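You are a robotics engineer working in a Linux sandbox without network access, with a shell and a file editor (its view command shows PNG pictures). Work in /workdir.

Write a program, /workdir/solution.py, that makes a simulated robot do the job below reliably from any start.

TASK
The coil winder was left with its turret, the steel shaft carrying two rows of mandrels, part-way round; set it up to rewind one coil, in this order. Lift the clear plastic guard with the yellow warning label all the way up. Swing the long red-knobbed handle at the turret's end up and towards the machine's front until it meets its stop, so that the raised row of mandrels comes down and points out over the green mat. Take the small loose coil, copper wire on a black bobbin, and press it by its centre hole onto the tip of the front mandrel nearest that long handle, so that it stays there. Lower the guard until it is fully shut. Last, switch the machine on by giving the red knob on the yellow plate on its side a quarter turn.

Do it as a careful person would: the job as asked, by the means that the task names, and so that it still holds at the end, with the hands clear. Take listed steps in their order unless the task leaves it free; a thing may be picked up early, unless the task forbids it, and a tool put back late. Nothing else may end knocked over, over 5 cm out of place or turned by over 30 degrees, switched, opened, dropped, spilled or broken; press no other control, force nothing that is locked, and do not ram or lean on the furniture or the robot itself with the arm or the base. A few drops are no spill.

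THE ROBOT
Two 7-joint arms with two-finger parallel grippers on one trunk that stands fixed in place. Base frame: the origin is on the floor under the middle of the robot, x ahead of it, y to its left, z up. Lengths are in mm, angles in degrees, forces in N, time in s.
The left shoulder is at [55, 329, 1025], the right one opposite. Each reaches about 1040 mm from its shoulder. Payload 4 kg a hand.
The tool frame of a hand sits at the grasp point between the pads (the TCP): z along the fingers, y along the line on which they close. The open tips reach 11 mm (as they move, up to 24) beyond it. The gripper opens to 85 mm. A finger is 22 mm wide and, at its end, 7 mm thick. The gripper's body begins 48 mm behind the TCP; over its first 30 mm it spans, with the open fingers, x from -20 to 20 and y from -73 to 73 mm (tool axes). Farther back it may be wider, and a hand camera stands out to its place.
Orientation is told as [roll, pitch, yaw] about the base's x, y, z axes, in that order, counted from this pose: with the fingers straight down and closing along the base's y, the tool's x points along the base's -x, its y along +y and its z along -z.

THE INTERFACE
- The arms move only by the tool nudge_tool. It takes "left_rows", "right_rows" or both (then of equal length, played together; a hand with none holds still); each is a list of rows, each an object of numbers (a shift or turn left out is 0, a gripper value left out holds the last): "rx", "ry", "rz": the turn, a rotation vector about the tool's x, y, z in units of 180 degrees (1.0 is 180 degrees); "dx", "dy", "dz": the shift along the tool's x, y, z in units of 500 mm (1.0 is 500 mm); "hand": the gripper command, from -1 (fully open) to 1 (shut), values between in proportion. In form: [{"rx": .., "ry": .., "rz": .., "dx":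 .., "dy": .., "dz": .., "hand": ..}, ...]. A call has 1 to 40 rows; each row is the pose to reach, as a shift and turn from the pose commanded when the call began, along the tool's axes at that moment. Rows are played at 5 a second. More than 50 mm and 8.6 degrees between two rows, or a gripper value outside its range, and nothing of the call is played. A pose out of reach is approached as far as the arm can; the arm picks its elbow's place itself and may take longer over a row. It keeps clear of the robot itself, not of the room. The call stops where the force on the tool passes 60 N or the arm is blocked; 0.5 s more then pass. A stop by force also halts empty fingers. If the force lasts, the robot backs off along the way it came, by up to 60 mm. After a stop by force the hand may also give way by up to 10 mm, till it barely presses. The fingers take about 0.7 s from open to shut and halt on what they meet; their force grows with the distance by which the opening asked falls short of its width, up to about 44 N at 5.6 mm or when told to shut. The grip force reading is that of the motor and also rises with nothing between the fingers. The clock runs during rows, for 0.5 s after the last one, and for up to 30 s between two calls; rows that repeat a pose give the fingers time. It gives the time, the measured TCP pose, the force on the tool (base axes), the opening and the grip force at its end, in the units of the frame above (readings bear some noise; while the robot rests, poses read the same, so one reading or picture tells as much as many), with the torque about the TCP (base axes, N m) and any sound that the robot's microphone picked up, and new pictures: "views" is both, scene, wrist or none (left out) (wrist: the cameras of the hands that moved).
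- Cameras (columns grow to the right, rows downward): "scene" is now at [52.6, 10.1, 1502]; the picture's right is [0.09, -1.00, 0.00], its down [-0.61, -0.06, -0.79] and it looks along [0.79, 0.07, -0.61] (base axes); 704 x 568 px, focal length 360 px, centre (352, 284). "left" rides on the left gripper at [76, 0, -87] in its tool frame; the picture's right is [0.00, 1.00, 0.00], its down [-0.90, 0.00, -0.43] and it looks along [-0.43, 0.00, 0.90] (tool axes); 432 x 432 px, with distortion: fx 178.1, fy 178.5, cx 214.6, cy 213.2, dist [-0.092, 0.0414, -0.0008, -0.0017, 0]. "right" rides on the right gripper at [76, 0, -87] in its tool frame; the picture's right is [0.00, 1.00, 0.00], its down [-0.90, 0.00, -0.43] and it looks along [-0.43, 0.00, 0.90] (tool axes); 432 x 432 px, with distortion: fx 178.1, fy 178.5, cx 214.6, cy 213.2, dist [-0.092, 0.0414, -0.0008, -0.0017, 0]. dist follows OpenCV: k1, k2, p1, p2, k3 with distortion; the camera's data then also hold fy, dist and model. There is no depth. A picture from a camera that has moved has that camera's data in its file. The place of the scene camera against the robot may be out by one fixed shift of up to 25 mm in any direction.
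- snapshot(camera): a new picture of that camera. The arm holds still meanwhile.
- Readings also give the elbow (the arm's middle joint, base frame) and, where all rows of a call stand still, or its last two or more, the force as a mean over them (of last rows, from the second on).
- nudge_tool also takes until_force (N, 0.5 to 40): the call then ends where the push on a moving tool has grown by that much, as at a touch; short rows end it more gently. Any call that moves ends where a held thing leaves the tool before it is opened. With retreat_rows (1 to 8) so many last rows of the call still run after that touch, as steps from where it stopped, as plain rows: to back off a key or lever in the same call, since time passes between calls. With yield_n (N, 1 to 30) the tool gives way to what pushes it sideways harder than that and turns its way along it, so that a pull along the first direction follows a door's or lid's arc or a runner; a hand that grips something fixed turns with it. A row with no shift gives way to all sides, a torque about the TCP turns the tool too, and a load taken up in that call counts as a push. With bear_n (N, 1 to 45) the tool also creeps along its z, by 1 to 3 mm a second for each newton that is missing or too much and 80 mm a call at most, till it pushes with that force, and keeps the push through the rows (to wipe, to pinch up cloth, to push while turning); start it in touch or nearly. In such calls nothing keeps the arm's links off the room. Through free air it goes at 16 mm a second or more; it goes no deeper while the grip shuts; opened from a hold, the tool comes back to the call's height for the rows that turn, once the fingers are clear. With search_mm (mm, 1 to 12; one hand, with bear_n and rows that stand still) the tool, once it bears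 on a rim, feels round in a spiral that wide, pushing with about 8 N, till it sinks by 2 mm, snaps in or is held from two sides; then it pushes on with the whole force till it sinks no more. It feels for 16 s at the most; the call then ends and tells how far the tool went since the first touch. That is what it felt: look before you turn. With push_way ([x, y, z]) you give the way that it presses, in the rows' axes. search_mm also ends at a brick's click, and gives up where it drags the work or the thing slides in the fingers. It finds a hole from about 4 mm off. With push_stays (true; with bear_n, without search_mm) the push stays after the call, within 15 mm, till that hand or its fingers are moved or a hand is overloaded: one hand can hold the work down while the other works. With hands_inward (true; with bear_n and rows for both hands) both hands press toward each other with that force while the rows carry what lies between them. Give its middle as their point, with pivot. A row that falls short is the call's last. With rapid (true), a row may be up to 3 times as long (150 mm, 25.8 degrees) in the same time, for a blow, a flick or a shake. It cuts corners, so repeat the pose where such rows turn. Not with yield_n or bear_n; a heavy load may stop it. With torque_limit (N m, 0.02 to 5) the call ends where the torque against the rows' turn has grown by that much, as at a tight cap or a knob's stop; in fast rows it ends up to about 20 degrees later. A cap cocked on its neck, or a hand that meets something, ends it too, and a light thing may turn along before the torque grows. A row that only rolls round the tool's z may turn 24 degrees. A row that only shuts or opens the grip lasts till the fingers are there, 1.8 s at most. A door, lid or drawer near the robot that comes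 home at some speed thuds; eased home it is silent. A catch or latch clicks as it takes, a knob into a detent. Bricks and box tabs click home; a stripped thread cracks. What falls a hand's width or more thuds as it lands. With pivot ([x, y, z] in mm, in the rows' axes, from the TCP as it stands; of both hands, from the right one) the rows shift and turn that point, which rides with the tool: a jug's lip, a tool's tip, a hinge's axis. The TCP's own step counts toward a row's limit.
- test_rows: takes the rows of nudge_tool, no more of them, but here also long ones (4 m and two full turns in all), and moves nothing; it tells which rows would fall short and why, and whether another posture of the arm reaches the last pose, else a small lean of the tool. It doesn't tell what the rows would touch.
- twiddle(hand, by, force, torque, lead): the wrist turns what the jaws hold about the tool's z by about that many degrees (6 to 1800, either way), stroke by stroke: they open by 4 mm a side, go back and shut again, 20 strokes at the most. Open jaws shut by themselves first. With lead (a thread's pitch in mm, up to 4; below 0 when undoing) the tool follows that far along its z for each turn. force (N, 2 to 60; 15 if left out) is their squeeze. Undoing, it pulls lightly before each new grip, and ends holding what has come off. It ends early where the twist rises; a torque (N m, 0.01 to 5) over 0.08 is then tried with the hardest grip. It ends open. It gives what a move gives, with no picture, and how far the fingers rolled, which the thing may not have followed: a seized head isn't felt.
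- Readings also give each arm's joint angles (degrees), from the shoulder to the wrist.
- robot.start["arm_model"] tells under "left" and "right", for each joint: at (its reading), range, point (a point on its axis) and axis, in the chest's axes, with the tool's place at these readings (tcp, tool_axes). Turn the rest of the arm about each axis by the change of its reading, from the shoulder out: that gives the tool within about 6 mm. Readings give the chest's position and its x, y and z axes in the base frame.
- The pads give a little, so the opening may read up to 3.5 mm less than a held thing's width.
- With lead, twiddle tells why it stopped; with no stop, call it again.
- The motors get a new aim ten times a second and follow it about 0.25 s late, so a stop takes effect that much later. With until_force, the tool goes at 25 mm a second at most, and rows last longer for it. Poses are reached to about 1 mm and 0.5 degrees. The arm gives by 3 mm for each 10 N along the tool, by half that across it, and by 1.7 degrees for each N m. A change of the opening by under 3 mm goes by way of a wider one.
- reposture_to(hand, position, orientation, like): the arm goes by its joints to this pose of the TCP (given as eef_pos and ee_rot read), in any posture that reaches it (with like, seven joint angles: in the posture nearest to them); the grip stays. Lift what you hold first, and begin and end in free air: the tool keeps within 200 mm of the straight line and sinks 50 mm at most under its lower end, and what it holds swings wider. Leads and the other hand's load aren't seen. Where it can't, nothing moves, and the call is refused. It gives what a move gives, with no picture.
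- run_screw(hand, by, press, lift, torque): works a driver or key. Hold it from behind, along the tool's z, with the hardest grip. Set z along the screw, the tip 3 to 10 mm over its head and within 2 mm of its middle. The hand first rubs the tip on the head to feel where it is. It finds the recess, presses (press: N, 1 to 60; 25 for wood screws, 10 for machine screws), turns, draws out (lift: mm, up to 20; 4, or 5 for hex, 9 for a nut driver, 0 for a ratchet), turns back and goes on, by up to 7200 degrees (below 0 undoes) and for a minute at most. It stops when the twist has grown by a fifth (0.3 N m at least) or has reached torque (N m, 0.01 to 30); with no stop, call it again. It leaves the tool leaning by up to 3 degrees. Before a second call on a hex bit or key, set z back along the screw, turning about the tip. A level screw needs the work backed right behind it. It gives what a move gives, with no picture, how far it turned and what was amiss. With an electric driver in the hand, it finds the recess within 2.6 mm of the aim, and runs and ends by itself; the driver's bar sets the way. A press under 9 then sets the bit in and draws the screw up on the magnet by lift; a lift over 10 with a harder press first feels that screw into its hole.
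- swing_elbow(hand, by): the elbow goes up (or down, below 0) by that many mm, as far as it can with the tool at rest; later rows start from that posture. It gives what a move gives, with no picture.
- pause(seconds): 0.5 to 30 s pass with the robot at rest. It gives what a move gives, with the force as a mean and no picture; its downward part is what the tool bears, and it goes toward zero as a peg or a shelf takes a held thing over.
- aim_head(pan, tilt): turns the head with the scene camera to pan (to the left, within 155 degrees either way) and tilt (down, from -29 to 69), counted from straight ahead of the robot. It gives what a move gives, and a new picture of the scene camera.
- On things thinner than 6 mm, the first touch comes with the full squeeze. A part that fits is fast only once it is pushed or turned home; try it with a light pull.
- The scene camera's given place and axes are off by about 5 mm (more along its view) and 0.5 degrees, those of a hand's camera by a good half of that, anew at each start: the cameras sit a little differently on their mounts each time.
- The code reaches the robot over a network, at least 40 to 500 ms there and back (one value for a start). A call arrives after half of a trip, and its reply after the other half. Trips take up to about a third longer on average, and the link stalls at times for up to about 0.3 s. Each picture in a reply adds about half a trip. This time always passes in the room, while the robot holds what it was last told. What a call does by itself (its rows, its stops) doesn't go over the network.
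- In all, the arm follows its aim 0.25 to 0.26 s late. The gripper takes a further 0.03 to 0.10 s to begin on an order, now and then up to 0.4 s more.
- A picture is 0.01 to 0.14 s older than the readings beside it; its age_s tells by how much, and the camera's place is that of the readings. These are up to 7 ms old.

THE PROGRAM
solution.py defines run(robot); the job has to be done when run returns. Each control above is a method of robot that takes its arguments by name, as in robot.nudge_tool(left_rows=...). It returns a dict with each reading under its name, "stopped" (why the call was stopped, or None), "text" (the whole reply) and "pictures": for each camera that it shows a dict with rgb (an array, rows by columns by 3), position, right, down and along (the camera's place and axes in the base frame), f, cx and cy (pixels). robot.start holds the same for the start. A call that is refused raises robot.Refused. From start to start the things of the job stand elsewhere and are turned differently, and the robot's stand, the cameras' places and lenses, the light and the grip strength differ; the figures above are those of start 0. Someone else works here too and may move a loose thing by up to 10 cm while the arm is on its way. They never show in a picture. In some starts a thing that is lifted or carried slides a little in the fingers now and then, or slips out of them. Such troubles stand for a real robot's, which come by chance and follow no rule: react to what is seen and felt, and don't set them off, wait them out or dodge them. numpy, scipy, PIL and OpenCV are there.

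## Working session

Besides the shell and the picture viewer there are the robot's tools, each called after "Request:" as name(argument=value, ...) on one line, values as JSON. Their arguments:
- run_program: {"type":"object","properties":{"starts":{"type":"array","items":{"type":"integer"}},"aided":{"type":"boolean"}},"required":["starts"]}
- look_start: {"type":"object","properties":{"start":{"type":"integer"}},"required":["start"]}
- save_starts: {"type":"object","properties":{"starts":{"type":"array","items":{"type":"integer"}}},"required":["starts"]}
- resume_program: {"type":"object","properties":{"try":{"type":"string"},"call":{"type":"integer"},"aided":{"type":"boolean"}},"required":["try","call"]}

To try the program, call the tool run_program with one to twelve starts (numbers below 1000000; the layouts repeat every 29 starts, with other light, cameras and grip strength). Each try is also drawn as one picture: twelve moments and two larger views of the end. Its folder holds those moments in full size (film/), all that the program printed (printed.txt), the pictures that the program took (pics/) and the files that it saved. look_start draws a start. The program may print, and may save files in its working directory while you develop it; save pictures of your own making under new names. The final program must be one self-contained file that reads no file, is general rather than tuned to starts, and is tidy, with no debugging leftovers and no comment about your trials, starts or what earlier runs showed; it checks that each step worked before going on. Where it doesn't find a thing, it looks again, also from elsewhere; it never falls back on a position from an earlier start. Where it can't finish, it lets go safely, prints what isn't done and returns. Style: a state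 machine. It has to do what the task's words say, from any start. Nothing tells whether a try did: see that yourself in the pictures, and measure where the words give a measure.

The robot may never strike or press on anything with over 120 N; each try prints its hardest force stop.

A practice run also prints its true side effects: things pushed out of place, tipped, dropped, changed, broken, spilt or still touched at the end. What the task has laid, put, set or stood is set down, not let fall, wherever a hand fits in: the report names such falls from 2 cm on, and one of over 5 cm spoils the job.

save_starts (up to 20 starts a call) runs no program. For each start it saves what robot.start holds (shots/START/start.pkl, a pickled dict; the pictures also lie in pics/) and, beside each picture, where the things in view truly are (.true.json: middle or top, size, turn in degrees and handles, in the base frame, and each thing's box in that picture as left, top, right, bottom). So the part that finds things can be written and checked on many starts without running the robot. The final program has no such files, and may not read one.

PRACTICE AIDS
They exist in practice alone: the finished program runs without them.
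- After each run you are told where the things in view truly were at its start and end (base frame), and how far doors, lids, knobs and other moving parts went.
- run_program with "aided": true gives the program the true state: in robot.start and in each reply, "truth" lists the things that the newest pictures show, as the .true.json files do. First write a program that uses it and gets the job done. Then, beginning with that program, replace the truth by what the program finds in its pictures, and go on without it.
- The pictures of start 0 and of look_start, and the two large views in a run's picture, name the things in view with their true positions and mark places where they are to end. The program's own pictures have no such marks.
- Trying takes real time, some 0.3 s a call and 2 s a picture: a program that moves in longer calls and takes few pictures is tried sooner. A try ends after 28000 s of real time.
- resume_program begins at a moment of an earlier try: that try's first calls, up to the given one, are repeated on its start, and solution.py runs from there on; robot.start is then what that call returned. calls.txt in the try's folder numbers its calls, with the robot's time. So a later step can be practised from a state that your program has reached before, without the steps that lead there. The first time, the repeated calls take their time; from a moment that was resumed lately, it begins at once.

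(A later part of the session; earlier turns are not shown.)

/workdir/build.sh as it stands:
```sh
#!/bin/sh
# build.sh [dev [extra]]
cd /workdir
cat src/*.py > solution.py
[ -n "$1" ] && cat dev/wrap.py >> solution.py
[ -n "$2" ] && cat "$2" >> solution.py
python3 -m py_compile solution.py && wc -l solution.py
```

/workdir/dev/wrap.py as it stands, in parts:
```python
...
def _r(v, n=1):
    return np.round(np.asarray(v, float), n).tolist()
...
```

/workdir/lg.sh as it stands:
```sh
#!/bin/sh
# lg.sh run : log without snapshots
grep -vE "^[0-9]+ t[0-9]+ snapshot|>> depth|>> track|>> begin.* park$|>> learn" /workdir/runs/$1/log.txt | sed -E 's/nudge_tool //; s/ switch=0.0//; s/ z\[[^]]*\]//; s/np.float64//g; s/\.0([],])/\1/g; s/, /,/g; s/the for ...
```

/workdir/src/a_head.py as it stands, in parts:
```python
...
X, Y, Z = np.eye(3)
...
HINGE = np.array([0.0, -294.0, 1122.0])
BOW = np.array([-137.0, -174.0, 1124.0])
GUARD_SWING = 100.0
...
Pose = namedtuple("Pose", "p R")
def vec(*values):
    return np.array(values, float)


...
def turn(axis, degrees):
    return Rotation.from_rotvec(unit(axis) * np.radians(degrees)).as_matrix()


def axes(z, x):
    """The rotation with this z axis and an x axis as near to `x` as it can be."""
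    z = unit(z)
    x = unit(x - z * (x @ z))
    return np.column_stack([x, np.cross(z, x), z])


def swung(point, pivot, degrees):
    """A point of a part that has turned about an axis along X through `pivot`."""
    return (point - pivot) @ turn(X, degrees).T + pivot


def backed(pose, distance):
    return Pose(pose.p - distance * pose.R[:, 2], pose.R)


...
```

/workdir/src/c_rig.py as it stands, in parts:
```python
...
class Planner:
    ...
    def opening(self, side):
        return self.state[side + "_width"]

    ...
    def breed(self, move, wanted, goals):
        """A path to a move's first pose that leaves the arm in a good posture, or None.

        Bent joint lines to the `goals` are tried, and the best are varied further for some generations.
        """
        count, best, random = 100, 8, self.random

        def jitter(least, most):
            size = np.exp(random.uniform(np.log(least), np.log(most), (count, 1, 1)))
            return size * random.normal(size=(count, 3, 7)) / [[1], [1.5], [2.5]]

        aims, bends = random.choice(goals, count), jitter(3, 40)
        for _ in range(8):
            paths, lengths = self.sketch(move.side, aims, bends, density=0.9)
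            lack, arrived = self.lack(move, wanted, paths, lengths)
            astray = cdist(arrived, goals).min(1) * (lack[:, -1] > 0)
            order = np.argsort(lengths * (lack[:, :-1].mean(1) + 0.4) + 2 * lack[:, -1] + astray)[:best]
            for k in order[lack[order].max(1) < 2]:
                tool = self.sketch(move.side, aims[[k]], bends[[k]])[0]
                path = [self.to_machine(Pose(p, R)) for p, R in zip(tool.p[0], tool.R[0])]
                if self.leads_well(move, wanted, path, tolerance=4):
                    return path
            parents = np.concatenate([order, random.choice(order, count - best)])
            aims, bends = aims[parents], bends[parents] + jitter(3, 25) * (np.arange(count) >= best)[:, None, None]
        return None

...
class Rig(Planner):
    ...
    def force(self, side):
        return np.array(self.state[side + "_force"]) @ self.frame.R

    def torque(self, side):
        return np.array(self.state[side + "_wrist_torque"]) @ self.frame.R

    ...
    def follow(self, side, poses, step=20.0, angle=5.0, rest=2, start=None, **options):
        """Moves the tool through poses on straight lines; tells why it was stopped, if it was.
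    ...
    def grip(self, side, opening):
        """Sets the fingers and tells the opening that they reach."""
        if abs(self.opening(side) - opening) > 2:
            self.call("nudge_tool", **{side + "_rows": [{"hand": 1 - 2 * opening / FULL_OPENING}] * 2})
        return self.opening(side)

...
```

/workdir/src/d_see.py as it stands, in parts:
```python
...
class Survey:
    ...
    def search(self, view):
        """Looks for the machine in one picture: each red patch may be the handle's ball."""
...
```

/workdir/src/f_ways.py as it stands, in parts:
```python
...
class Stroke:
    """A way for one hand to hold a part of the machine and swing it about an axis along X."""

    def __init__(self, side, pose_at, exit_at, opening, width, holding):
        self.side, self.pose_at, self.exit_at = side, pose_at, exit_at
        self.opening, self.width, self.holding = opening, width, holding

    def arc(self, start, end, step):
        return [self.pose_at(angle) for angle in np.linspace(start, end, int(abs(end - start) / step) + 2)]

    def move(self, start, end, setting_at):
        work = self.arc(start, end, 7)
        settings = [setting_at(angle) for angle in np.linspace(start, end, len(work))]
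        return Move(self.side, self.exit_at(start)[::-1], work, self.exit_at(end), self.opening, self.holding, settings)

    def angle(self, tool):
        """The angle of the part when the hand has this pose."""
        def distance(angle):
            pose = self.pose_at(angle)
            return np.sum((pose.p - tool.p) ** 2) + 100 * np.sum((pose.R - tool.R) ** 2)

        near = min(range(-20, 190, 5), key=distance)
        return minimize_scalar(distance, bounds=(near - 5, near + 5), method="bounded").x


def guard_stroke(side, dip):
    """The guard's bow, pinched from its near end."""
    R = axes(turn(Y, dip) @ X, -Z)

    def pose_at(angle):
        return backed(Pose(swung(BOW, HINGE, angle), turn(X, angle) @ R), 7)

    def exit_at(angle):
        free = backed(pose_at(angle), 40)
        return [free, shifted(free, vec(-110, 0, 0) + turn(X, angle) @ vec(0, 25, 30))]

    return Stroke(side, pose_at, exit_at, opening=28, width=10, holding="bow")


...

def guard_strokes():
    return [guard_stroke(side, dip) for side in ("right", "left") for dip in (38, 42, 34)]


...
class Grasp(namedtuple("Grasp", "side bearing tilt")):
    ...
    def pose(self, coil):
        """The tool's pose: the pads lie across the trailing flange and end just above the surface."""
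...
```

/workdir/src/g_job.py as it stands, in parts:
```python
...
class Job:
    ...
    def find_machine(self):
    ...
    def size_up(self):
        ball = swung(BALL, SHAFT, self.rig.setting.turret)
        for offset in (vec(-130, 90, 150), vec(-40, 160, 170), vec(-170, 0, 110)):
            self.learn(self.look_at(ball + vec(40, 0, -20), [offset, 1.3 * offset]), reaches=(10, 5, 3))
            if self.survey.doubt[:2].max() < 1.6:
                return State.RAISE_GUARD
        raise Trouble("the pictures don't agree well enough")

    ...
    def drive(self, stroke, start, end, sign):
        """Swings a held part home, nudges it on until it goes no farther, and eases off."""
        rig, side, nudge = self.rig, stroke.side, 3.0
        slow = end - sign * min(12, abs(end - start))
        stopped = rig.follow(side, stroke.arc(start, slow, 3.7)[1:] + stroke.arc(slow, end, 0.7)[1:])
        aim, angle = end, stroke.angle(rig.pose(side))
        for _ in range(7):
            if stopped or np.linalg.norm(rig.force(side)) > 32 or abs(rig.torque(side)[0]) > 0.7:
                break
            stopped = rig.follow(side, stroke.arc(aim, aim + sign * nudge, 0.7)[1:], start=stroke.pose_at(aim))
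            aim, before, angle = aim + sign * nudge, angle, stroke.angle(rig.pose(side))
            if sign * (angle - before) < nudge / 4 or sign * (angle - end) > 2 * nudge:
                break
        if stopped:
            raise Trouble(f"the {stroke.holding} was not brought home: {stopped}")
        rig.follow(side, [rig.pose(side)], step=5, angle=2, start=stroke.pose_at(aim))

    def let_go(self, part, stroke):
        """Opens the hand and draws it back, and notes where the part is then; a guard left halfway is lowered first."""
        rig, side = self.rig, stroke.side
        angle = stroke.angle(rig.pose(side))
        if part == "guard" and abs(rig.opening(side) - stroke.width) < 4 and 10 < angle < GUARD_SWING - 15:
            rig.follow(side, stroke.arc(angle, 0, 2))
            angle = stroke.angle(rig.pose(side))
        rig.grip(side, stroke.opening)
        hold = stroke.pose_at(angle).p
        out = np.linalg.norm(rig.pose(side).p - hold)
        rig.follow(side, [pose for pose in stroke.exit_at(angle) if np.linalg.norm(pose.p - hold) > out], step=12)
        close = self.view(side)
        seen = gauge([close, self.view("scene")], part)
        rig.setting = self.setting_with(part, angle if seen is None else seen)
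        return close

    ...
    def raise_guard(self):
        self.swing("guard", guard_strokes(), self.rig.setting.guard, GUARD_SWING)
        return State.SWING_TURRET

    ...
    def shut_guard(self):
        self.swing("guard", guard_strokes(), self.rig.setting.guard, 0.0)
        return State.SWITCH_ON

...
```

Request:
resume_program(try="018_start11", call=17, aided=true)

```text
start 11: the program ran to its end; ended at 210 s after 60 calls; force stops 0; side effects: none; picture: runs/020_start11/film.png
truly, at the start (base frame, mm): clear winder guard middle [970.0, -91.0, 1077.0], turned to -0.0 degrees (shut 0.0, open 100.0); turret handle middle [958.0, 82.0, 972.0], turned to 80.0 degrees (shut 0.0, open 180.0); loosely wound reject coil middle [673.0, 409.0, 719.0], turned 140.0 degrees; sixth side A mandrel top [724.0, 135.0, 1083.0], turned -180.0 degrees; main switch middle [612.0, -225.0, 945.0], turned to 0.0 degrees (shut 0.0, open 90.0); sixth winding flyer middle [724.0, -94.0, 1007.0], turned to 0.0 degrees (shut 0.0, open 360.0)
truly, at the end (base frame, mm): clear winder guard middle [970.0, -91.0, 1077.0], turned to -0.0 degrees (shut 0.0, open 100.0); turret handle middle [958.0, 82.0, 972.0], turned to 80.0 degrees (shut 0.0, open 180.0); loosely wound reject coil middle [673.0, 409.0, 719.0], turned 140.0 degrees; sixth side A mandrel top [724.0, 135.0, 1083.0], turned -180.0 degrees; main switch middle [612.0, -225.0, 945.0], turned to 0.0 degrees (shut 0.0, open 90.0); fifth winding flyer middle [824.0, -94.0, 1007.0], turned to 0.0 degrees (shut 0.0, open 360.0); sixth winding flyer middle [724.0, -94.0, 1007.0], turned to 0.0 degrees (shut 0.0, open 360.0); fourth winding flyer middle [924.0, -94.0, 1007.0],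 turned to 0.0 degrees (shut 0.0, open 360.0); third winding flyer middle [1024.0, -94.0, 1007.0], turned to 0.0 degrees (shut 0.0, open 360.0); empty bobbin middle [777.0, -10.0, 831.0], turned 13.0 degrees; empty bobbin middle [819.0, -7.0, 827.0], turned 94.0 degrees; empty bobbin middle [860.0, -1.0, 832.0], turned -147.0 degrees; empty bobbin middle [802.0, 4.0, 812.0], turned -54.0 degrees; empty bobbin middle [837.0, -7.0, 812.0], turned -57.0 degrees; empty bobbin middle [915.0, -9.0, 834.0], turned -156.0 degrees; empty bobbin middle [823.0, 19.0, 812.0], turned -129.0 degrees
truly, parts that move: clear winder guard turns from 0 (shut) to 100 (open) degrees: -0 at the start, -0 to 8.5 on the way, -0 at the end; turret handle turns from 0 (shut) to 180 (open) degrees: 80 at the start, 80 to 80 on the way, 80 at the end; main switch turns from 0 (shut) to 90 (open) degrees: 0 at the start, 0 to 0 on the way, 0 at the end; sixth winding flyer turns from 0 (shut) to 360 (open) degrees: 0 at the start, 0 to 0 on the way, 0 at the end; fifth winding flyer turns from 0 (shut) to 360 (open) degrees: 0 at the start, 0 to 0 on the way, 0 at the end; fourth winding flyer turns from 0 (shut) to 360 (open) degrees: 0 at the start, 0 to 0 on the way, 0 at the end; third winding flyer turns from 0 (shut) to 360 (open) degrees: 0 at the start, 0 to 0 on the way, 0 at the end; second winding flyer turns from 0 (shut) to 360 (open) degrees: 0 at the start, 0 to 0 on the way, 0 at the end
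slow stop ng left the tool; the commanded pose is now the measured one guard 5.9 bar in hand [68.4, -26.1, 57.1] F [0.2, 0.6, -0.8] T [0.02, -0.09, -0.02]
   back at -0.0
comp stop ng left the tool; the commanded pose is now the measured one guard 5.5 bar in hand [101.8, -22.8, 77.0] F [1.0, -0.2, -0.5] T [0.04, -0.1, 0.01]
   back at -0.0
compslow stop ng left the tool; the commanded pose is now the measured one guard 2.8 bar in hand [82.6, -4.0, 62.6] F [-1.5, 2.9, 0.7] T [-0.13, 0.04, -0.26]
   back at -0.0
lean20 stop ng left the tool; the commanded pose is now the measured one guard 1.8 bar in hand [108.6, 23.8, 84.0] F [-0.1, 4.1, -0.5] T [-0.15, -0.04, -0.28]
   back at -0.0
deep stop ng left the tool; the commanded pose is now the measured one guard 8.5 bar in hand [71.9, -28.1, 50.6] F [0.1, -0.8, -1.0] T [0.14, -0.14, 0.11]
   back at -0.0
base stop ng left the tool; the commanded pose is now the measured one guard 8.1 bar in hand [70.1, -38.5, 61.5] F [1.2, -2.0, -0.7] T [0.09, 0.01, 0.21]
   back at -0.0
frame [0.0, 0.0, 0.0, 0.0] calls 60 cpu 1
```

```bash
cd /workdir; cat > dev/x_slip.py <<'E'
def _main(job, robot):
    rig = job.rig
    rig.frame = Pose(vec(950.5, 84, 0), turn(Z, 0.1))
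    def truth():
        T = rig.state["truth"]
        return [t for t in (T["things"] if isinstance(T, dict) else T) if t["name"] == "clear winder guard"][0]["now"]
    def trial(name, lean, out, dz=0, dx=0, dip=38, top=45, step=3.7):
        R0 = axes(turn(Y, dip) @ X, -Z)
        def at(a, out=0): return backed(Pose(swung(BOW + vec(dx, out, dz), HINGE, a), turn(X, a - lean) @ R0), 7)
        rig.follow("right", [backed(at(0), 40), at(0)], step=12, rest=3)
        w = rig.grip("right", 0)
        path = [at(a, out * min(1, a / 9)) for a in np.arange(step, top + 10.01, step)]
        st = rig.follow("right", path, rest=2, step=30, angle=8)
        g = truth()
        tool = rig.pose("right"); rel = (swung(BOW, HINGE, g) - tool.p) @ tool.R
        print(name, "w", w, rig.opening("right"), "stop", st and st[-70:-40], "guard", g, "bar in hand", _r(rel), "F", _r(turn(X, -g) @ rig.force("right")), "T", _r(rig.torque("right"), 2))
        if st or g < 25:
            rig.grip("right", 28)
            rig.follow("right", [backed(rig.pose("right"), 40), backed(at(g), 40), at(g)], step=12)
            rig.grip("right", 0)
            rig.follow("right", [at(a) for a in np.arange(g, -4, -2.)], rest=2)
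        else:
            rig.follow("right", [at(a) for a in np.arange(g, -4, -4.)], rest=2, start=path[-1])
        rig.follow("right", [rig.pose("right")], start=at(-3))
        rig.grip("right", 28)
        rig.follow("right", [backed(at(0), 40)], step=12)
        print("   back at", truth())
    for a in TRIALS: trial(*a)
TRIALS = [("out20", 0, 20), ("lead10 out15", -10, 15), ("lean35 in20", 35, -20, 0, 0, 34), ("lean35 in10", 35, -10, 0, 0, 34), ("low", 0, 0, -3.5), ("far", 0, 0, 0, 12), ("base", 0, 0)]
E
./build.sh dev dev/x_slip.py
```

```text
1659 solution.py
```

Request:
resume_program(try="018_start11", call=17, aided=true)

```text
start 11: the program ran to its end; ended at 217 s after 64 calls; force stops 0; side effects: none; picture: runs/021_start11/film.png
truly, at the start (base frame, mm): clear winder guard middle [970.0, -91.0, 1077.0], turned to -0.0 degrees (shut 0.0, open 100.0); turret handle middle [958.0, 82.0, 972.0], turned to 80.0 degrees (shut 0.0, open 180.0); loosely wound reject coil middle [673.0, 409.0, 719.0], turned 140.0 degrees; sixth side A mandrel top [724.0, 135.0, 1083.0], turned -180.0 degrees; main switch middle [612.0, -225.0, 945.0], turned to 0.0 degrees (shut 0.0, open 90.0); sixth winding flyer middle [724.0, -94.0, 1007.0], turned to 0.0 degrees (shut 0.0, open 360.0)
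truly, at the end (base frame, mm): clear winder guard middle [970.0, -91.0, 1077.0], turned to -0.0 degrees (shut 0.0, open 100.0); turret handle middle [958.0, 82.0, 972.0], turned to 80.0 degrees (shut 0.0, open 180.0); loosely wound reject coil middle [673.0, 409.0, 719.0], turned 140.0 degrees; sixth side A mandrel top [724.0, 135.0, 1083.0], turned -180.0 degrees; main switch middle [612.0, -225.0, 945.0], turned to 0.0 degrees (shut 0.0, open 90.0); fifth winding flyer middle [824.0, -94.0, 1007.0], turned to 0.0 degrees (shut 0.0, open 360.0); sixth winding flyer middle [724.0, -94.0, 1007.0], turned to 0.0 degrees (shut 0.0, open 360.0); fourth winding flyer middle [924.0, -94.0, 1007.0], turned to 0.0 degrees (shut 0.0, open 360.0); third winding flyer middle [1024.0, -94.0, 1007.0], turned to 0.0 degrees (shut 0.0, open 360.0); empty bobbin middle [777.0, -10.0, 831.0], turned 13.0 degrees; empty bobbin middle [819.0, -7.0, 827.0], turned 94.0 degrees; empty bobbin middle [860.0, -1.0, 832.0], turned -147.0 degrees; empty bobbin middle [801.0, -37.0, 809.0], turned -65.0 degrees; empty bobbin middle [802.0, 4.0, 812.0], turned -54.0 degrees; empty bobbin middle [915.0, -9.0, 834.0], turned -156.0 degrees; empty bobbin middle [823.0, 19.0, 812.0], turned -129.0 degrees
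truly, parts that move: clear winder guard turns from 0 (shut) to 100 (open) degrees: -0 at the start, -0 to 39.2 on the way, -0 at the end; turret handle turns from 0 (shut) to 180 (open) degrees: 80 at the start, 80 to 80 on the way, 80 at the end; main switch turns from 0 (shut) to 90 (open) degrees: 0 at the start, 0 to 0 on the way, 0 at the end; sixth winding flyer turns from 0 (shut) to 360 (open) degrees: 0 at the start, 0 to 0 on the way, 0 at the end; fifth winding flyer turns from 0 (shut) to 360 (open) degrees: 0 at the start, 0 to 0 on the way, 0 at the end; fourth winding flyer turns from 0 (shut) to 360 (open) degrees: 0 at the start, 0 to 0 on the way, 0 at the end; third winding flyer turns from 0 (shut) to 360 (open) degrees: 0 at the start, 0 to 0 on the way, 0 at the end; second winding flyer turns from 0 (shut) to 360 (open) degrees: 0 at the start, 0 to 0 on the way, 0 at the end
out20 w 10.1 10.1 stop None guard 34.7 bar in hand [14.9, -0.1, 14.9] F [6.9, -8.4, -19.8] T [-0.2, 0.14, -0.05]
   back at -0.0
lead10 out15 w 9.8 10.5 stop None guard 39.2 bar in hand [7.0, -0.0, 10.5] F [11.5, -11.1, -23.2] T [-0.17, -0.29, 0.03]
   back at 0.2
lean35 in20 w 12.9 10.4 stop e held thing left the tool; th guard 0.2 bar in hand [-0.7, 0.3, 5.8] F [-0.3, 2.2, 0.9] T [-0.09, -0.07, -0.34]
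   back at -0.0
lean35 in10 w 12.7 0.1 stop e held thing left the tool; th guard 0.5 bar in hand [103.0, 25.6, 73.3] F [1.3, 1.7, -3.6] T [-0.03, -0.2, -0.14]
   back at -0.0
low w 10.2 0.0 stop e held thing left the tool; th guard 9.4 bar in hand [73.4, -34.6, 60.3] F [1.6, -1.3, -0.5] T [0.08, -0.06, 0.15]
   back at -0.0
far w 10.0 0.1 stop e held thing left the tool; th guard 8.5 bar in hand [83.4, -29.0, 51.1] F [1.0, -1.7, -1.7] T [0.12, -0.1, 0.09]
   back at -0.0
base w 10.0 0.0 stop e held thing left the tool; th guard 8.4 bar in hand [72.2, -27.8, 55.1] F [0.5, 0.0, -1.2] T [0.08, -0.06, 0.09]
   back at -0.0
frame [0.0, 0.0, 0.0, 0.0] calls 64 cpu 1
```

```bash
cd /workdir; sed -i 's/^TRIALS = .*/TRIALS = [("out35", 0, 35), ("lead10 out25", -10, 25), ("lead10 out35", -10, 35), ("lead15 out25", -15, 25), ("lead10 out25 far", -10, 25, 0, 12), ("lead10 out25 low", -10, 25, -3), ("lead15 out30 slow", -15, 30, 0, 0, 38, 45, 2)]/' dev/x_slip.py; ./build.sh dev dev/x_slip.py
```

```text
1659 solution.py
```

Request:
resume_program(try="018_start11", call=17, aided=true)

```text
start 11: the program ran to its end; ended at 231 s after 64 calls; force stops 0; side effects: none; picture: runs/022_start11/film.png
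truly, at the start (base frame, mm): clear winder guard middle [970.0, -91.0, 1077.0], turned to -0.0 degrees (shut 0.0, open 100.0); turret handle middle [958.0, 82.0, 972.0], turned to 80.0 degrees (shut 0.0, open 180.0); loosely wound reject coil middle [673.0, 409.0, 719.0], turned 140.0 degrees; sixth side A mandrel top [724.0, 135.0, 1083.0], turned -180.0 degrees; main switch middle [612.0, -225.0, 945.0], turned to 0.0 degrees (shut 0.0, open 90.0); sixth winding flyer middle [724.0, -94.0, 1007.0], turned to 0.0 degrees (shut 0.0, open 360.0)
truly, at the end (base frame, mm): clear winder guard middle [970.0, -91.0, 1077.0], turned to -0.0 degrees (shut 0.0, open 100.0); turret handle middle [958.0, 82.0, 972.0], turned to 80.0 degrees (shut 0.0, open 180.0); loosely wound reject coil middle [673.0, 409.0, 719.0], turned 140.0 degrees; sixth side A mandrel top [724.0, 135.0, 1083.0], turned -180.0 degrees; main switch middle [612.0, -225.0, 945.0], turned to 0.0 degrees (shut 0.0, open 90.0); fifth winding flyer middle [824.0, -94.0, 1007.0], turned to 0.0 degrees (shut 0.0, open 360.0); sixth winding flyer middle [724.0, -94.0, 1007.0], turned to 0.0 degrees (shut 0.0, open 360.0); fourth winding flyer middle [924.0, -94.0, 1007.0], turned to 0.0 degrees (shut 0.0, open 360.0); third winding flyer middle [1024.0, -94.0, 1007.0], turned to 0.0 degrees (shut 0.0, open 360.0); empty bobbin middle [777.0, -10.0, 831.0], turned 13.0 degrees; empty bobbin middle [819.0, -7.0, 827.0], turned 94.0 degrees; empty bobbin middle [860.0, -1.0, 832.0], turned -147.0 degrees; empty bobbin middle [915.0, -9.0, 834.0], turned -156.0 degrees; empty bobbin middle [823.0, 19.0, 812.0], turned -129.0 degrees; empty bobbin middle [850.0, 9.0, 812.0], turned 123.0 degrees; empty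 bobbin middle [810.0, 42.0, 812.0], turned -54.0 degrees
truly, parts that move: clear winder guard turns from 0 (shut) to 100 (open) degrees: -0 at the start, -0 to 39.4 on the way, -0 at the end; turret handle turns from 0 (shut) to 180 (open) degrees: 80 at the start, 80 to 80 on the way, 80 at the end; main switch turns from 0 (shut) to 90 (open) degrees: 0 at the start, 0 to 0 on the way, 0 at the end; sixth winding flyer turns from 0 (shut) to 360 (open) degrees: 0 at the start, 0 to 0 on the way, 0 at the end; fifth winding flyer turns from 0 (shut) to 360 (open) degrees: 0 at the start, 0 to 0 on the way, 0 at the end; fourth winding flyer turns from 0 (shut) to 360 (open) degrees: 0 at the start, 0 to 0 on the way, 0 at the end; third winding flyer turns from 0 (shut) to 360 (open) degrees: 0 at the start, 0 to 0 on the way, 0 at the end; second winding flyer turns from 0 (shut) to 360 (open) degrees: 0 at the start, 0 to 0 on the way, 0 at the end
out35 w 10.1 10.6 stop hand on something outside); th guard 29.4 bar in hand [12.2, -0.2, 12.8] F [1.4, -0.2, -2.3] T [-0.07, -0.11, 0.08]
   back at -0.0
lead10 out25 w 10.1 10.3 stop None guard 39.4 bar in hand [6.7, 0.0, 9.6] F [11.8, -13.3, -21.8] T [-0.24, -0.37, 0.12]
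   back at 2.8
lead10 out35 w 10.2 11.3 stop hand on something outside); th guard 35.4 bar in hand [6.5, -0.1, 7.9] F [3.8, -6.2, -11.3] T [-0.13, -0.36, 0.2]
   back at -0.0
lead15 out25 w 10.6 10.6 stop hand on something outside); th guard 37.6 bar in hand [6.3, 0.3, 10.9] F [5.1, -2.6, -4.5] T [-0.05, -0.36, 0.09]
   back at -0.0
lead10 out25 far w 10.1 10.1 stop hand on something outside); th guard 32.2 bar in hand [19.7, -0.7, 8.1] F [1.1, -3.0, -4.5] T [-0.12, -0.03, -0.04]
   back at -0.0
lead10 out25 low w 10.2 11.0 stop None guard 38.5 bar in hand [6.5, -0.1, 8.8] F [12.9, -12.7, -22.1] T [-0.21, -0.39, 0.09]
   back at 0.1
lead15 out30 slow w 10.2 10.9 stop hand on something outside); th guard 37.5 bar in hand [6.8, 0.1, 10.1] F [1.6, -2.6, -3.8] T [-0.04, -0.38, 0.06]
   back at -0.0
frame [0.0, 0.0, 0.0, 0.0] calls 64 cpu 1
```

```bash
cd /workdir; python3 - <<'E'
p='src/f_ways.py'; s=open(p).read()
s=s.replace('''    """A way for one hand to hold a part of the machine and swing it about an axis along X."""

    def __init__(self, side, pose_at, exit_at, opening, width, holding):
        self.side, self.pose_at, self.exit_at = side, pose_at, exit_at
        self.opening, self.width, self.holding = opening, width, holding

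    def arc(self, start, end, step):
        return [self.pose_at(angle) for angle in np.linspace(start, end, int(abs(end - start) / step) + 2)]
''','''    """A way for one hand to hold a part of the machine and swing it about an axis along X.

    For each angle of the part, `pose_at` gives the hand's pose, `exit_at` its way out after letting go,
    and `haul_at` the pose to aim at while the part is heavy.
    """

    def __init__(self, side, pose_at, exit_at, opening, width, holding, haul_at=None):
        self.side, self.pose_at, self.exit_at, self.haul_at = side, pose_at, exit_at, haul_at or pose_at
        self.opening, self.width, self.holding = opening, width, holding

    def arc(self, start, end, step, hauling=False):
        angles = np.linspace(start, end, int(abs(end - start) / step) + 2)
        return [self.haul_at(angle) if hauling else self.pose_at(angle) for angle in angles]
''')
s=s.replace('''def guard_stroke(side, dip):
    """The guard's bow, pinched from its near end."""
    R = axes(turn(Y, dip) @ X, -Z)

    def pose_at(angle):
        return backed(Pose(swung(BOW, HINGE, angle), turn(X, angle) @ R), 7)

''','''def guard_stroke(side, dip, lifting):
    """The guard's bow, pinched from its near end. In lifting, the rear finger is wedged under it to spare the grip."""
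    R = axes(turn(Y, dip) @ X, -Z)

    def pose_at(angle, wedge=0.0):
        return backed(Pose(swung(BOW + 14 * wedge * Y, HINGE, angle), turn(X, angle + 10 * wedge) @ R), 7)

    def haul_at(angle):
        return pose_at(angle, wedge=lifting * np.clip((88 - angle) / 20, 0, 1))

''')
s=s.replace('''opening=28, width=10, holding="bow")''','''opening=28, width=10, holding="bow", haul_at=haul_at)''')
s=s.replace('''def guard_strokes():
    return [guard_stroke(side, dip) for''','''def guard_strokes(lifting):
    return [guard_stroke(side, dip, lifting) for''')
open(p,'w').write(s)
p='src/g_job.py'; s=open(p).read()
s=s.replace("stroke.arc(start, slow, 3.7)[1:] + ","stroke.arc(start, slow, 3.7, hauling=True) + ")
s=s.replace('''notes where the part is then; a guard left halfway is lowered first."""''','''notes where the part is then."""''')
s=s.replace('''        if part == "guard" and abs(rig.opening(side) - stroke.width) < 4 and 10 < angle < GUARD_SWING - 15:
            rig.follow(side, stroke.arc(angle, 0, 2))
            angle = stroke.angle(rig.pose(side))
''','')
s=s.replace("guard_strokes(), self.rig.setting.guard, GUARD_SWING","guard_strokes(lifting=True), self.rig.setting.guard, GUARD_SWING")
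s=s.replace("guard_strokes(), self.rig.setting.guard, 0.0","guard_strokes(lifting=False), self.rig.setting.guard, 0.0")
open(p,'w').write(s)
E
cat > dev/x_cycle.py <<'E'
def _main(job, robot):
    job.find_machine(); job.size_up()
    for _ in range(4):
        for step in (job.raise_guard, job.shut_guard):
            try: step()
            except Trouble as e: print("trouble", step.__name__, e)
E
./build.sh dev dev/x_cycle.py
```

```text
1641 solution.py
```

Request:
run_program(starts=[11,10], aided=true)

```text
start 11: the program ran to its end; ended at 625 s after 195 calls; force stops 0; side effects: none; picture: runs/023_start11/film.png
truly, at the start (base frame, mm): clear winder guard middle [970.0, -91.0, 1077.0], turned to -0.0 degrees (shut 0.0, open 100.0); turret handle middle [958.0, 82.0, 972.0], turned to 80.0 degrees (shut 0.0, open 180.0); loosely wound reject coil middle [673.0, 409.0, 719.0], turned 140.0 degrees; sixth side A mandrel top [724.0, 135.0, 1083.0], turned -180.0 degrees; main switch middle [612.0, -225.0, 945.0], turned to 0.0 degrees (shut 0.0, open 90.0); sixth winding flyer middle [724.0, -94.0, 1007.0], turned to 0.0 degrees (shut 0.0, open 360.0)
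truly, at the end (base frame, mm): clear winder guard middle [970.0, -91.0, 1077.0], turned to -0.0 degrees (shut 0.0, open 100.0); turret handle middle [958.0, 82.0, 972.0], turned to 80.0 degrees (shut 0.0, open 180.0); loosely wound reject coil middle [673.0, 409.0, 719.0], turned 140.0 degrees; sixth side A mandrel top [724.0, 135.0, 1083.0], turned -180.0 degrees; main switch middle [612.0, -225.0, 945.0], turned to 0.0 degrees (shut 0.0, open 90.0); open tin of degreasing paste middle [-350.0, -670.0, 876.0], turned -180.0 degrees
truly, parts that move: clear winder guard turns from 0 (shut) to 100 (open) degrees: -0 at the start, -0 to 100 on the way, -0 at the end; turret handle turns from 0 (shut) to 180 (open) degrees: 80 at the start, 80 to 80 on the way, 80 at the end; main switch turns from 0 (shut) to 90 (open) degrees: 0 at the start, 0 to 0 on the way, 0 at the end; sixth winding flyer turns from 0 (shut) to 360 (open) degrees: 0 at the start, 0 to 0 on the way, 0 at the end; fifth winding flyer turns from 0 (shut) to 360 (open) degrees: 0 at the start, 0 to 0 on the way, 0 at the end; fourth winding flyer turns from 0 (shut) to 360 (open) degrees: 0 at the start, 0 to 0 on the way, 0 at the end; third winding flyer turns from 0 (shut) to 360 (open) degrees: 0 at the start, 0 to 0 on the way, 0 at the end; second winding flyer turns from 0 (shut) to 360 (open) degrees: 0 at the start, 0 to 0 on the way, 0 at the end
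frame [951.47, 83.31, 0.01, 79.89] calls 195 cpu 52

start 10: the program ran to its end; ended at 479 s after 178 calls; force stops 0; side effects: none; picture: runs/023_start10/film.png
truly, at the start (base frame, mm): clear winder guard middle [621.0, -680.0, 1077.0], turned to -0.0 degrees (shut 0.0, open 100.0); turret handle middle [735.0, -548.0, 972.0], turned to 80.0 degrees (shut 0.0, open 180.0); loosely wound reject coil middle [699.0, -177.0, 719.0], turned 56.0 degrees; sixth side A mandrel top [607.0, -346.0, 1083.0], turned 135.0 degrees; main switch middle [273.0, -521.0, 945.0], turned to 0.0 degrees (shut 0.0, open 90.0); sixth winding flyer middle [446.0, -507.0, 1007.0], turned to 0.0 degrees (shut 0.0, open 360.0); fifth winding flyer middle [516.0, -578.0, 1007.0], turned to 0.0 degrees (shut 0.0, open 360.0); fourth winding flyer middle [587.0, -649.0, 1007.0], turned to 0.0 degrees (shut 0.0, open 360.0); coil winder cord middle [-33.0, -828.0, 779.0]; low wire spool middle [66.0, -887.0, 764.0], turned 10.0 degrees; coil winder plug middle [-161.0, -910.0, 950.0], turned 135.0 degrees
truly, at the end (base frame, mm): clear winder guard middle [621.0, -680.0, 1077.0], turned to -0.0 degrees (shut 0.0, open 100.0); turret handle middle [735.0, -548.0, 972.0], turned to 80.0 degrees (shut 0.0, open 180.0); loosely wound reject coil middle [699.0, -177.0, 719.0], turned 56.0 degrees; sixth side A mandrel top [607.0, -346.0, 1083.0], turned 135.0 degrees; main switch middle [273.0, -521.0, 945.0], turned to 0.0 degrees (shut 0.0, open 90.0); coil winder plug middle [-161.0, -910.0, 950.0], turned 135.0 degrees; coil winder cord middle [-33.0, -828.0, 779.0]
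truly, parts that move: clear winder guard turns from 0 (shut) to 100 (open) degrees: -0 at the start, -0 to 100 on the way, -0 at the end; turret handle turns from 0 (shut) to 180 (open) degrees: 80 at the start, 80 to 80 on the way, 80 at the end; main switch turns from 0 (shut) to 90 (open) degrees: 0 at the start, 0 to 0 on the way, 0 at the end; sixth winding flyer turns from 0 (shut) to 360 (open) degrees: 0 at the start, 0 to 0 on the way, 0 at the end; fifth winding flyer turns from 0 (shut) to 360 (open) degrees: 0 at the start, 0 to 0 on the way, 0 at the end; fourth winding flyer turns from 0 (shut) to 360 (open) degrees: 0 at the start, 0 to 0 on the way, 0 at the end; third winding flyer turns from 0 (shut) to 360 (open) degrees: 0 at the start, 0 to 0 on the way, 0 at the end; second winding flyer turns from 0 (shut) to 360 (open) degrees: 0 at the start, 0 to 0 on the way, 0 at the end
frame [731.85, -541.3, -44.96, 79.67] calls 178 cpu 38
```

```bash
cd /workdir; for r in 023_start11 023_start10; do ./lg.sh $r 150 | grep -E "^[0-9]+ t[0-9]+ right rows(40|2 )|STOP|!!|\?\?|FAIL" | grep -v "w2[78]" | sed -E 's/ coil=.*//; s/ handle=[-0-9.]*//' ; done; ./lg.sh 023_start11 150 | sed -E 's/ coil=.*//; s/ handle=[-0-9.]*//' | sed -n 8,24p
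```

```text
24 t75 right rows2 p[-142.1,-172.8,1129.1] F[0.9,2.5,0.3] T[-0.06,0.01,0.07] w9.6  guard=-0.0
25 t84 right rows40 p[-140.9,-301.9,1240.4] F[11.7,16,-1.8] T[-0.02,0.02,0.06] w9.6  guard=87.2
49 t159 right rows2 p[-143.1,-321.5,1239.1] F[-2.8,1.2,-1.1] T[-0.08,0.09,0] w10.3  guard=100.0
50 t168 right rows40 p[-142.7,-173.8,1135.1] F[-3.8,1,-0.3] T[-0.11,0.03,-0.01] w10.3  guard=2.8
68 t220 right rows2 p[-143.1,-173.3,1128.7] F[-0.5,1.4,-0.7] T[-0.04,0.05,0.1] w9.9  guard=-0.0
69 t229 right rows40 p[-142,-299.7,1240.2] F[11.8,15.8,-4.4] T[-0.05,0.05,0.06] w9.9  guard=85.7
94 t304 right rows2 p[-144.1,-320.5,1239.1] F[-0.4,0.7,-0.3] T[-0.08,0.05,0.01] w10.0  guard=100.0
95 t313 right rows40 p[-143.8,-173.8,1135.2] F[-5.4,1.6,0.5] T[-0.03,0.03,-0.08] w10.0  guard=3.4
115 t375 right rows2 p[-142.5,-173.6,1128.5] F[0.1,-1,0.3] T[0,0.02,-0.01] w10.1  guard=-0.0
116 t384 right rows40 p[-140.6,-294.2,1239.6] F[8,16.8,-0.4] T[-0.04,-0.1,0.19] w10.1  guard=83.4
138 t447 right rows2 p[-143.5,-321.2,1238.9] F[0.1,0.5,2.3] T[0.15,-0.08,-0.01] w10.1  guard=100.0
139 t456 right rows40 p[-143.1,-173.7,1131.2] F[-0.7,2.3,0.2] T[-0.07,0.01,0.09] w10.1  guard=1.3
158 t510 right rows2 p[-142.6,-173.4,1129] F[0.9,2.6,0] T[0.01,0.03,0.03] w10.1  guard=-0.0
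159 t519 right rows40 p[-140.2,-297.5,1239.8] F[9.3,16.7,0.5] T[0.03,-0.11,0.12] w10.1  guard=84.8
182 t586 right rows2 p[-143.8,-319.8,1239.1] F[-0.8,0.3,1] T[0.05,-0,-0.03] w10.0  guard=100.0
183 t595 right rows40 p[-143.6,-173.8,1132] F[-1.1,2.2,0.3] T[-0.04,-0.06,0.06] w10.0  guard=2.3
19 t52 right rows2 p[-141.9,-175.7,1129] F[-0.9,-2.8,0.7] T[-0.11,-0.03,-0.02] w10.2  guard=-0.0
20 t60 right rows40 p[-142,-299.8,1240.8] F[6.1,16,4.2] T[0.06,-0.24,0.21] w10.2  guard=87.2
38 t100 right rows2 p[-143.1,-320.1,1239.7] F[1.3,-0.6,1.1] T[0.08,-0.03,-0.05] w10.1  guard=100.0
39 t108 right rows40 p[-142.5,-175.7,1132.2] F[-1.8,-2.6,-1] T[-0.04,0.11,-0.18] w10.1  guard=3.3
61 t166 right rows2 p[-143.6,-175.2,1126.8] F[-0.9,-2.5,0.2] T[-0.06,-0.02,-0.07] w10.0  guard=-0.0
62 t175 right rows40 p[-143.5,-299.1,1240.8] F[1.2,15.8,4.3] T[-0.04,-0.25,0.01] w10.0  guard=88.5
81 t218 right rows2 p[-142.6,-320,1239.4] F[-0,-0.4,1.5] T[0.04,-0.07,0.01] w10.0  guard=100.0
82 t227 right rows40 p[-142.5,-175.4,1132] F[1.3,-1.8,-0.2] T[0.02,-0.12,-0.2] w10.0  guard=3.0
104 t284 right rows2 p[-143.2,-175.2,1128.2] F[-0.9,-4,0.6] T[0.03,-0.06,-0.15] w10.1  guard=-0.0
105 t293 right rows40 p[-143.3,-299.9,1240.9] F[4.3,15.6,2.1] T[0.02,-0.22,0.02] w10.1  guard=88.4
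124 t336 right rows2 p[-143.8,-320.9,1239.3] F[0,0.1,-0.2] T[0.08,-0,0.02] w10.0  guard=100.0
125 t344 right rows40 p[-143.3,-175,1133] F[-3.1,-1.3,0.2] T[0.02,0.01,0.16] w10.0  guard=3.0
141 t379 right rows2 p[-142.2,-174.5,1129.6] F[0.1,-2.4,0.3] T[-0.16,-0.01,-0.01] w10.0  guard=-0.0
142 t388 right rows40 p[-142.1,-300.5,1240.7] F[6.6,16.3,4.7] T[0.05,-0.16,0.25] w10.0  guard=87.9
164 t441 right rows2 p[-143.4,-321.3,1239.1] F[0.6,0.3,0.2] T[0,0.04,0.04] w9.9  guard=100.0
165 t450 right rows40 p[-143.1,-174.9,1131.7] F[-4.4,-1.1,1.1] T[-0.03,0.1,0.06] w9.9  guard=1.9
17 t52 travel left ok calls 4 routes 1 cpu 1 wanted 32 gap 332 ease 61 p[-860,663,1174] q[-9,-20,53,99,-151,-65,-26]
18 t54 right rows2 p[-1126.6,-756.6,1173.8] F[-0.3,0.4,-0.4] T[0.03,0.03,0] w28.0  guard=-0.0
21 t67 travel right ok calls 3 routes 1 cpu 1 wanted 32 gap 7 ease 43 p[-286,-148,1182] q[17,22,-29,79,57,51,114]
  >> begin (2.3s) Stroke #0 right  merit 6.7 
23 t73 right rows18 p[-142,-174.3,1129.1] F[0.8,-0.7,0.3] T[0.01,0.01,0] w28.0  guard=-0.0
24 t75 right rows2 p[-142.1,-172.8,1129.1] F[0.9,2.5,0.3] T[-0.06,0.01,0.07] w9.6  guard=-0.0
25 t84 right rows40 p[-140.9,-301.9,1240.4] F[11.7,16,-1.8] T[-0.02,0.02,0.06] w9.6  guard=87.2
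26 t86 right rows6 p[-141.1,-307.5,1239.7] F[10.8,15.4,-2] T[-0.01,-0.01,0.14] w9.6  guard=89.9
27 t88 right rows7 p[-141.3,-313.9,1238.7] F[10.8,15.6,-0.8] T[0.02,-0.07,0.03] w9.6  guard=92.9
28 t91 right rows7 p[-141.2,-319.9,1237.6] F[8.3,15,-2.1] T[-0.02,-0.05,0.07] w9.6  guard=95.8
29 t93 right rows7 p[-141.3,-326.4,1235.8] F[8.6,14,0.7] T[-0.05,-0.09,0.1] w9.6  guard=99.1
30 t95 right rows7 p[-141.3,-328.2,1234.8] F[11.3,17.7,0.6] T[-0.08,-0.07,0.03] w9.6  guard=100.0
31 t98 right rows7 p[-141.4,-328.5,1233.7] F[13.4,22.2,4.8] T[-0.09,-0.12,0.09] w9.6  guard=100.0
32 t100 right rows7 p[-141.4,-328.5,1233.7] F[-0.7,2.3,-7.1] T[-0.03,-0.02,-0.07] w9.6  guard=100.0
33 t102 right rows2 p[-141.5,-328.5,1234.2] F[0.1,-0.1,0.2] T[0,-0.01,0] w27.6  guard=100.0
34 t106 right rows16 p[-284,-389.7,1246.1] F[-1.4,0.7,-0.4] T[-0.03,0.02,0.01] w27.6  guard=100.0
  >> gauge (0.0s) guard 99.5 ['r','s'] each [99,None]
```

```bash
cd /workdir; sed -i 's/for _ in range(7):\n            if stopped/XX/; s/sign \* (angle - end) > 2 \* nudge/sign * (angle - end) > 3 * nudge/' src/g_job.py; python3 - <<'E'
p='src/g_job.py'; s=open(p).read()
s=s.replace("        for _ in range(7):\n            if stopped","        for _ in range(8):\n            if stopped")
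open(p,'w').write(s)
import glob,re,numpy as np
for f in sorted(glob.glob('runs/01[3678]_*/log.txt')):
    L=open(f).read().splitlines(); C=[]; G=[]
    for l in L:
        m=re.search(r'coil=(\[.*?\])',l)
        if m and eval(m.group(1))[2]<721: C.append(eval(m.group(1)))
        if '>> see_grip' in l: G.append(re.search(r'\) (\[.*?\])',l).group(1))
    C=np.array(C); print(f.split('/')[1], 'moved',np.round(np.abs(C[5:]-C[5]).max(0)[:2],0), G)
E
```

```text
013_start1 moved [0. 0.] []
013_start10 moved [21. 96.] ['[-5.4, 1.5, 15.7]', '[-4.1, 0.9, 13.6]']
013_start11 moved [1. 1.] ['[-6.3, 1.0, 15.0]', '[-6.5, 0.7, 14.9]']
013_start13 moved [1. 0.] ['[-7.1, 1.9, 17.5]', '[-6.5, 1.1, 14.4]']
013_start15 moved [1. 1.] ['[-6.3, 1.6, 18.1]', '[-6.5, 0.7, 16.7]']
013_start2 moved [0. 0.] ['[-6.9, -0.1, 18.5]', '[-5.1, 0.6, 16.1]']
013_start5 moved [1. 0.] []
016_start0 moved [2. 1.] ['[-5.7, 1.3, 14.9]', '[-4.8, 0.8, 13.4]']
016_start13 moved [1. 1.] ['[-5.7, 1.4, 16.8]', '[-6.2, 0.7, 15.5]']
017_start1 moved [2. 0.] ['[-5.7, 0.2, 15.0]', '[-3.4, 0.9, 12.1]']
017_start10 moved [18. 97.] ['[-4.4, 0.7, 14.1]', '[-4.8, 0.8, 13.7]']
017_start14 moved [ 16. 161.] ['[-7.0, 0.5, 18.2]', '[-5.4, 0.5, 15.5]']
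017_start5 moved [ 15. 207.] ['[-7.1, 0.4, 17.0]', '[-4.5, 0.0, 14.7]']
018_start11 moved [1. 1.] ['[-6.9, 0.7, 16.9]', '[-5.6, 0.5, 15.5]']
018_start2 moved [0. 0.] ['[-7.2, 0.2, 19.4]', '[-5.4, 0.9, 16.8]']
018_start3 moved [1. 2.] ['[-7.0, 0.5, 16.8]', '[-5.1, 0.8, 15.4]']
018_start4 moved [1. 1.] ['[-6.7, 0.9, 16.4]', '[-6.0, 0.8, 15.6]']
018_start6 moved [1. 2.] ['[-7.8, 1.5, 16.3]', '[-6.7, 0.7, 15.6]']
018_start7 moved [1. 0.] ['[-6.6, 0.7, 15.5]', '[-4.7, 0.1, 14.1]']
018_start8 moved [1. 1.] ['[-7.1, 1.0, 16.3]', '[-5.4, 0.9, 14.6]']
018_start9 moved [1. 0.] ['[-7.1, 0.2, 20.0]', '[-3.7, 0.5, 16.4]']
```

```bash
cd /workdir; ./build.sh dev
```

```text
1635 solution.py
```

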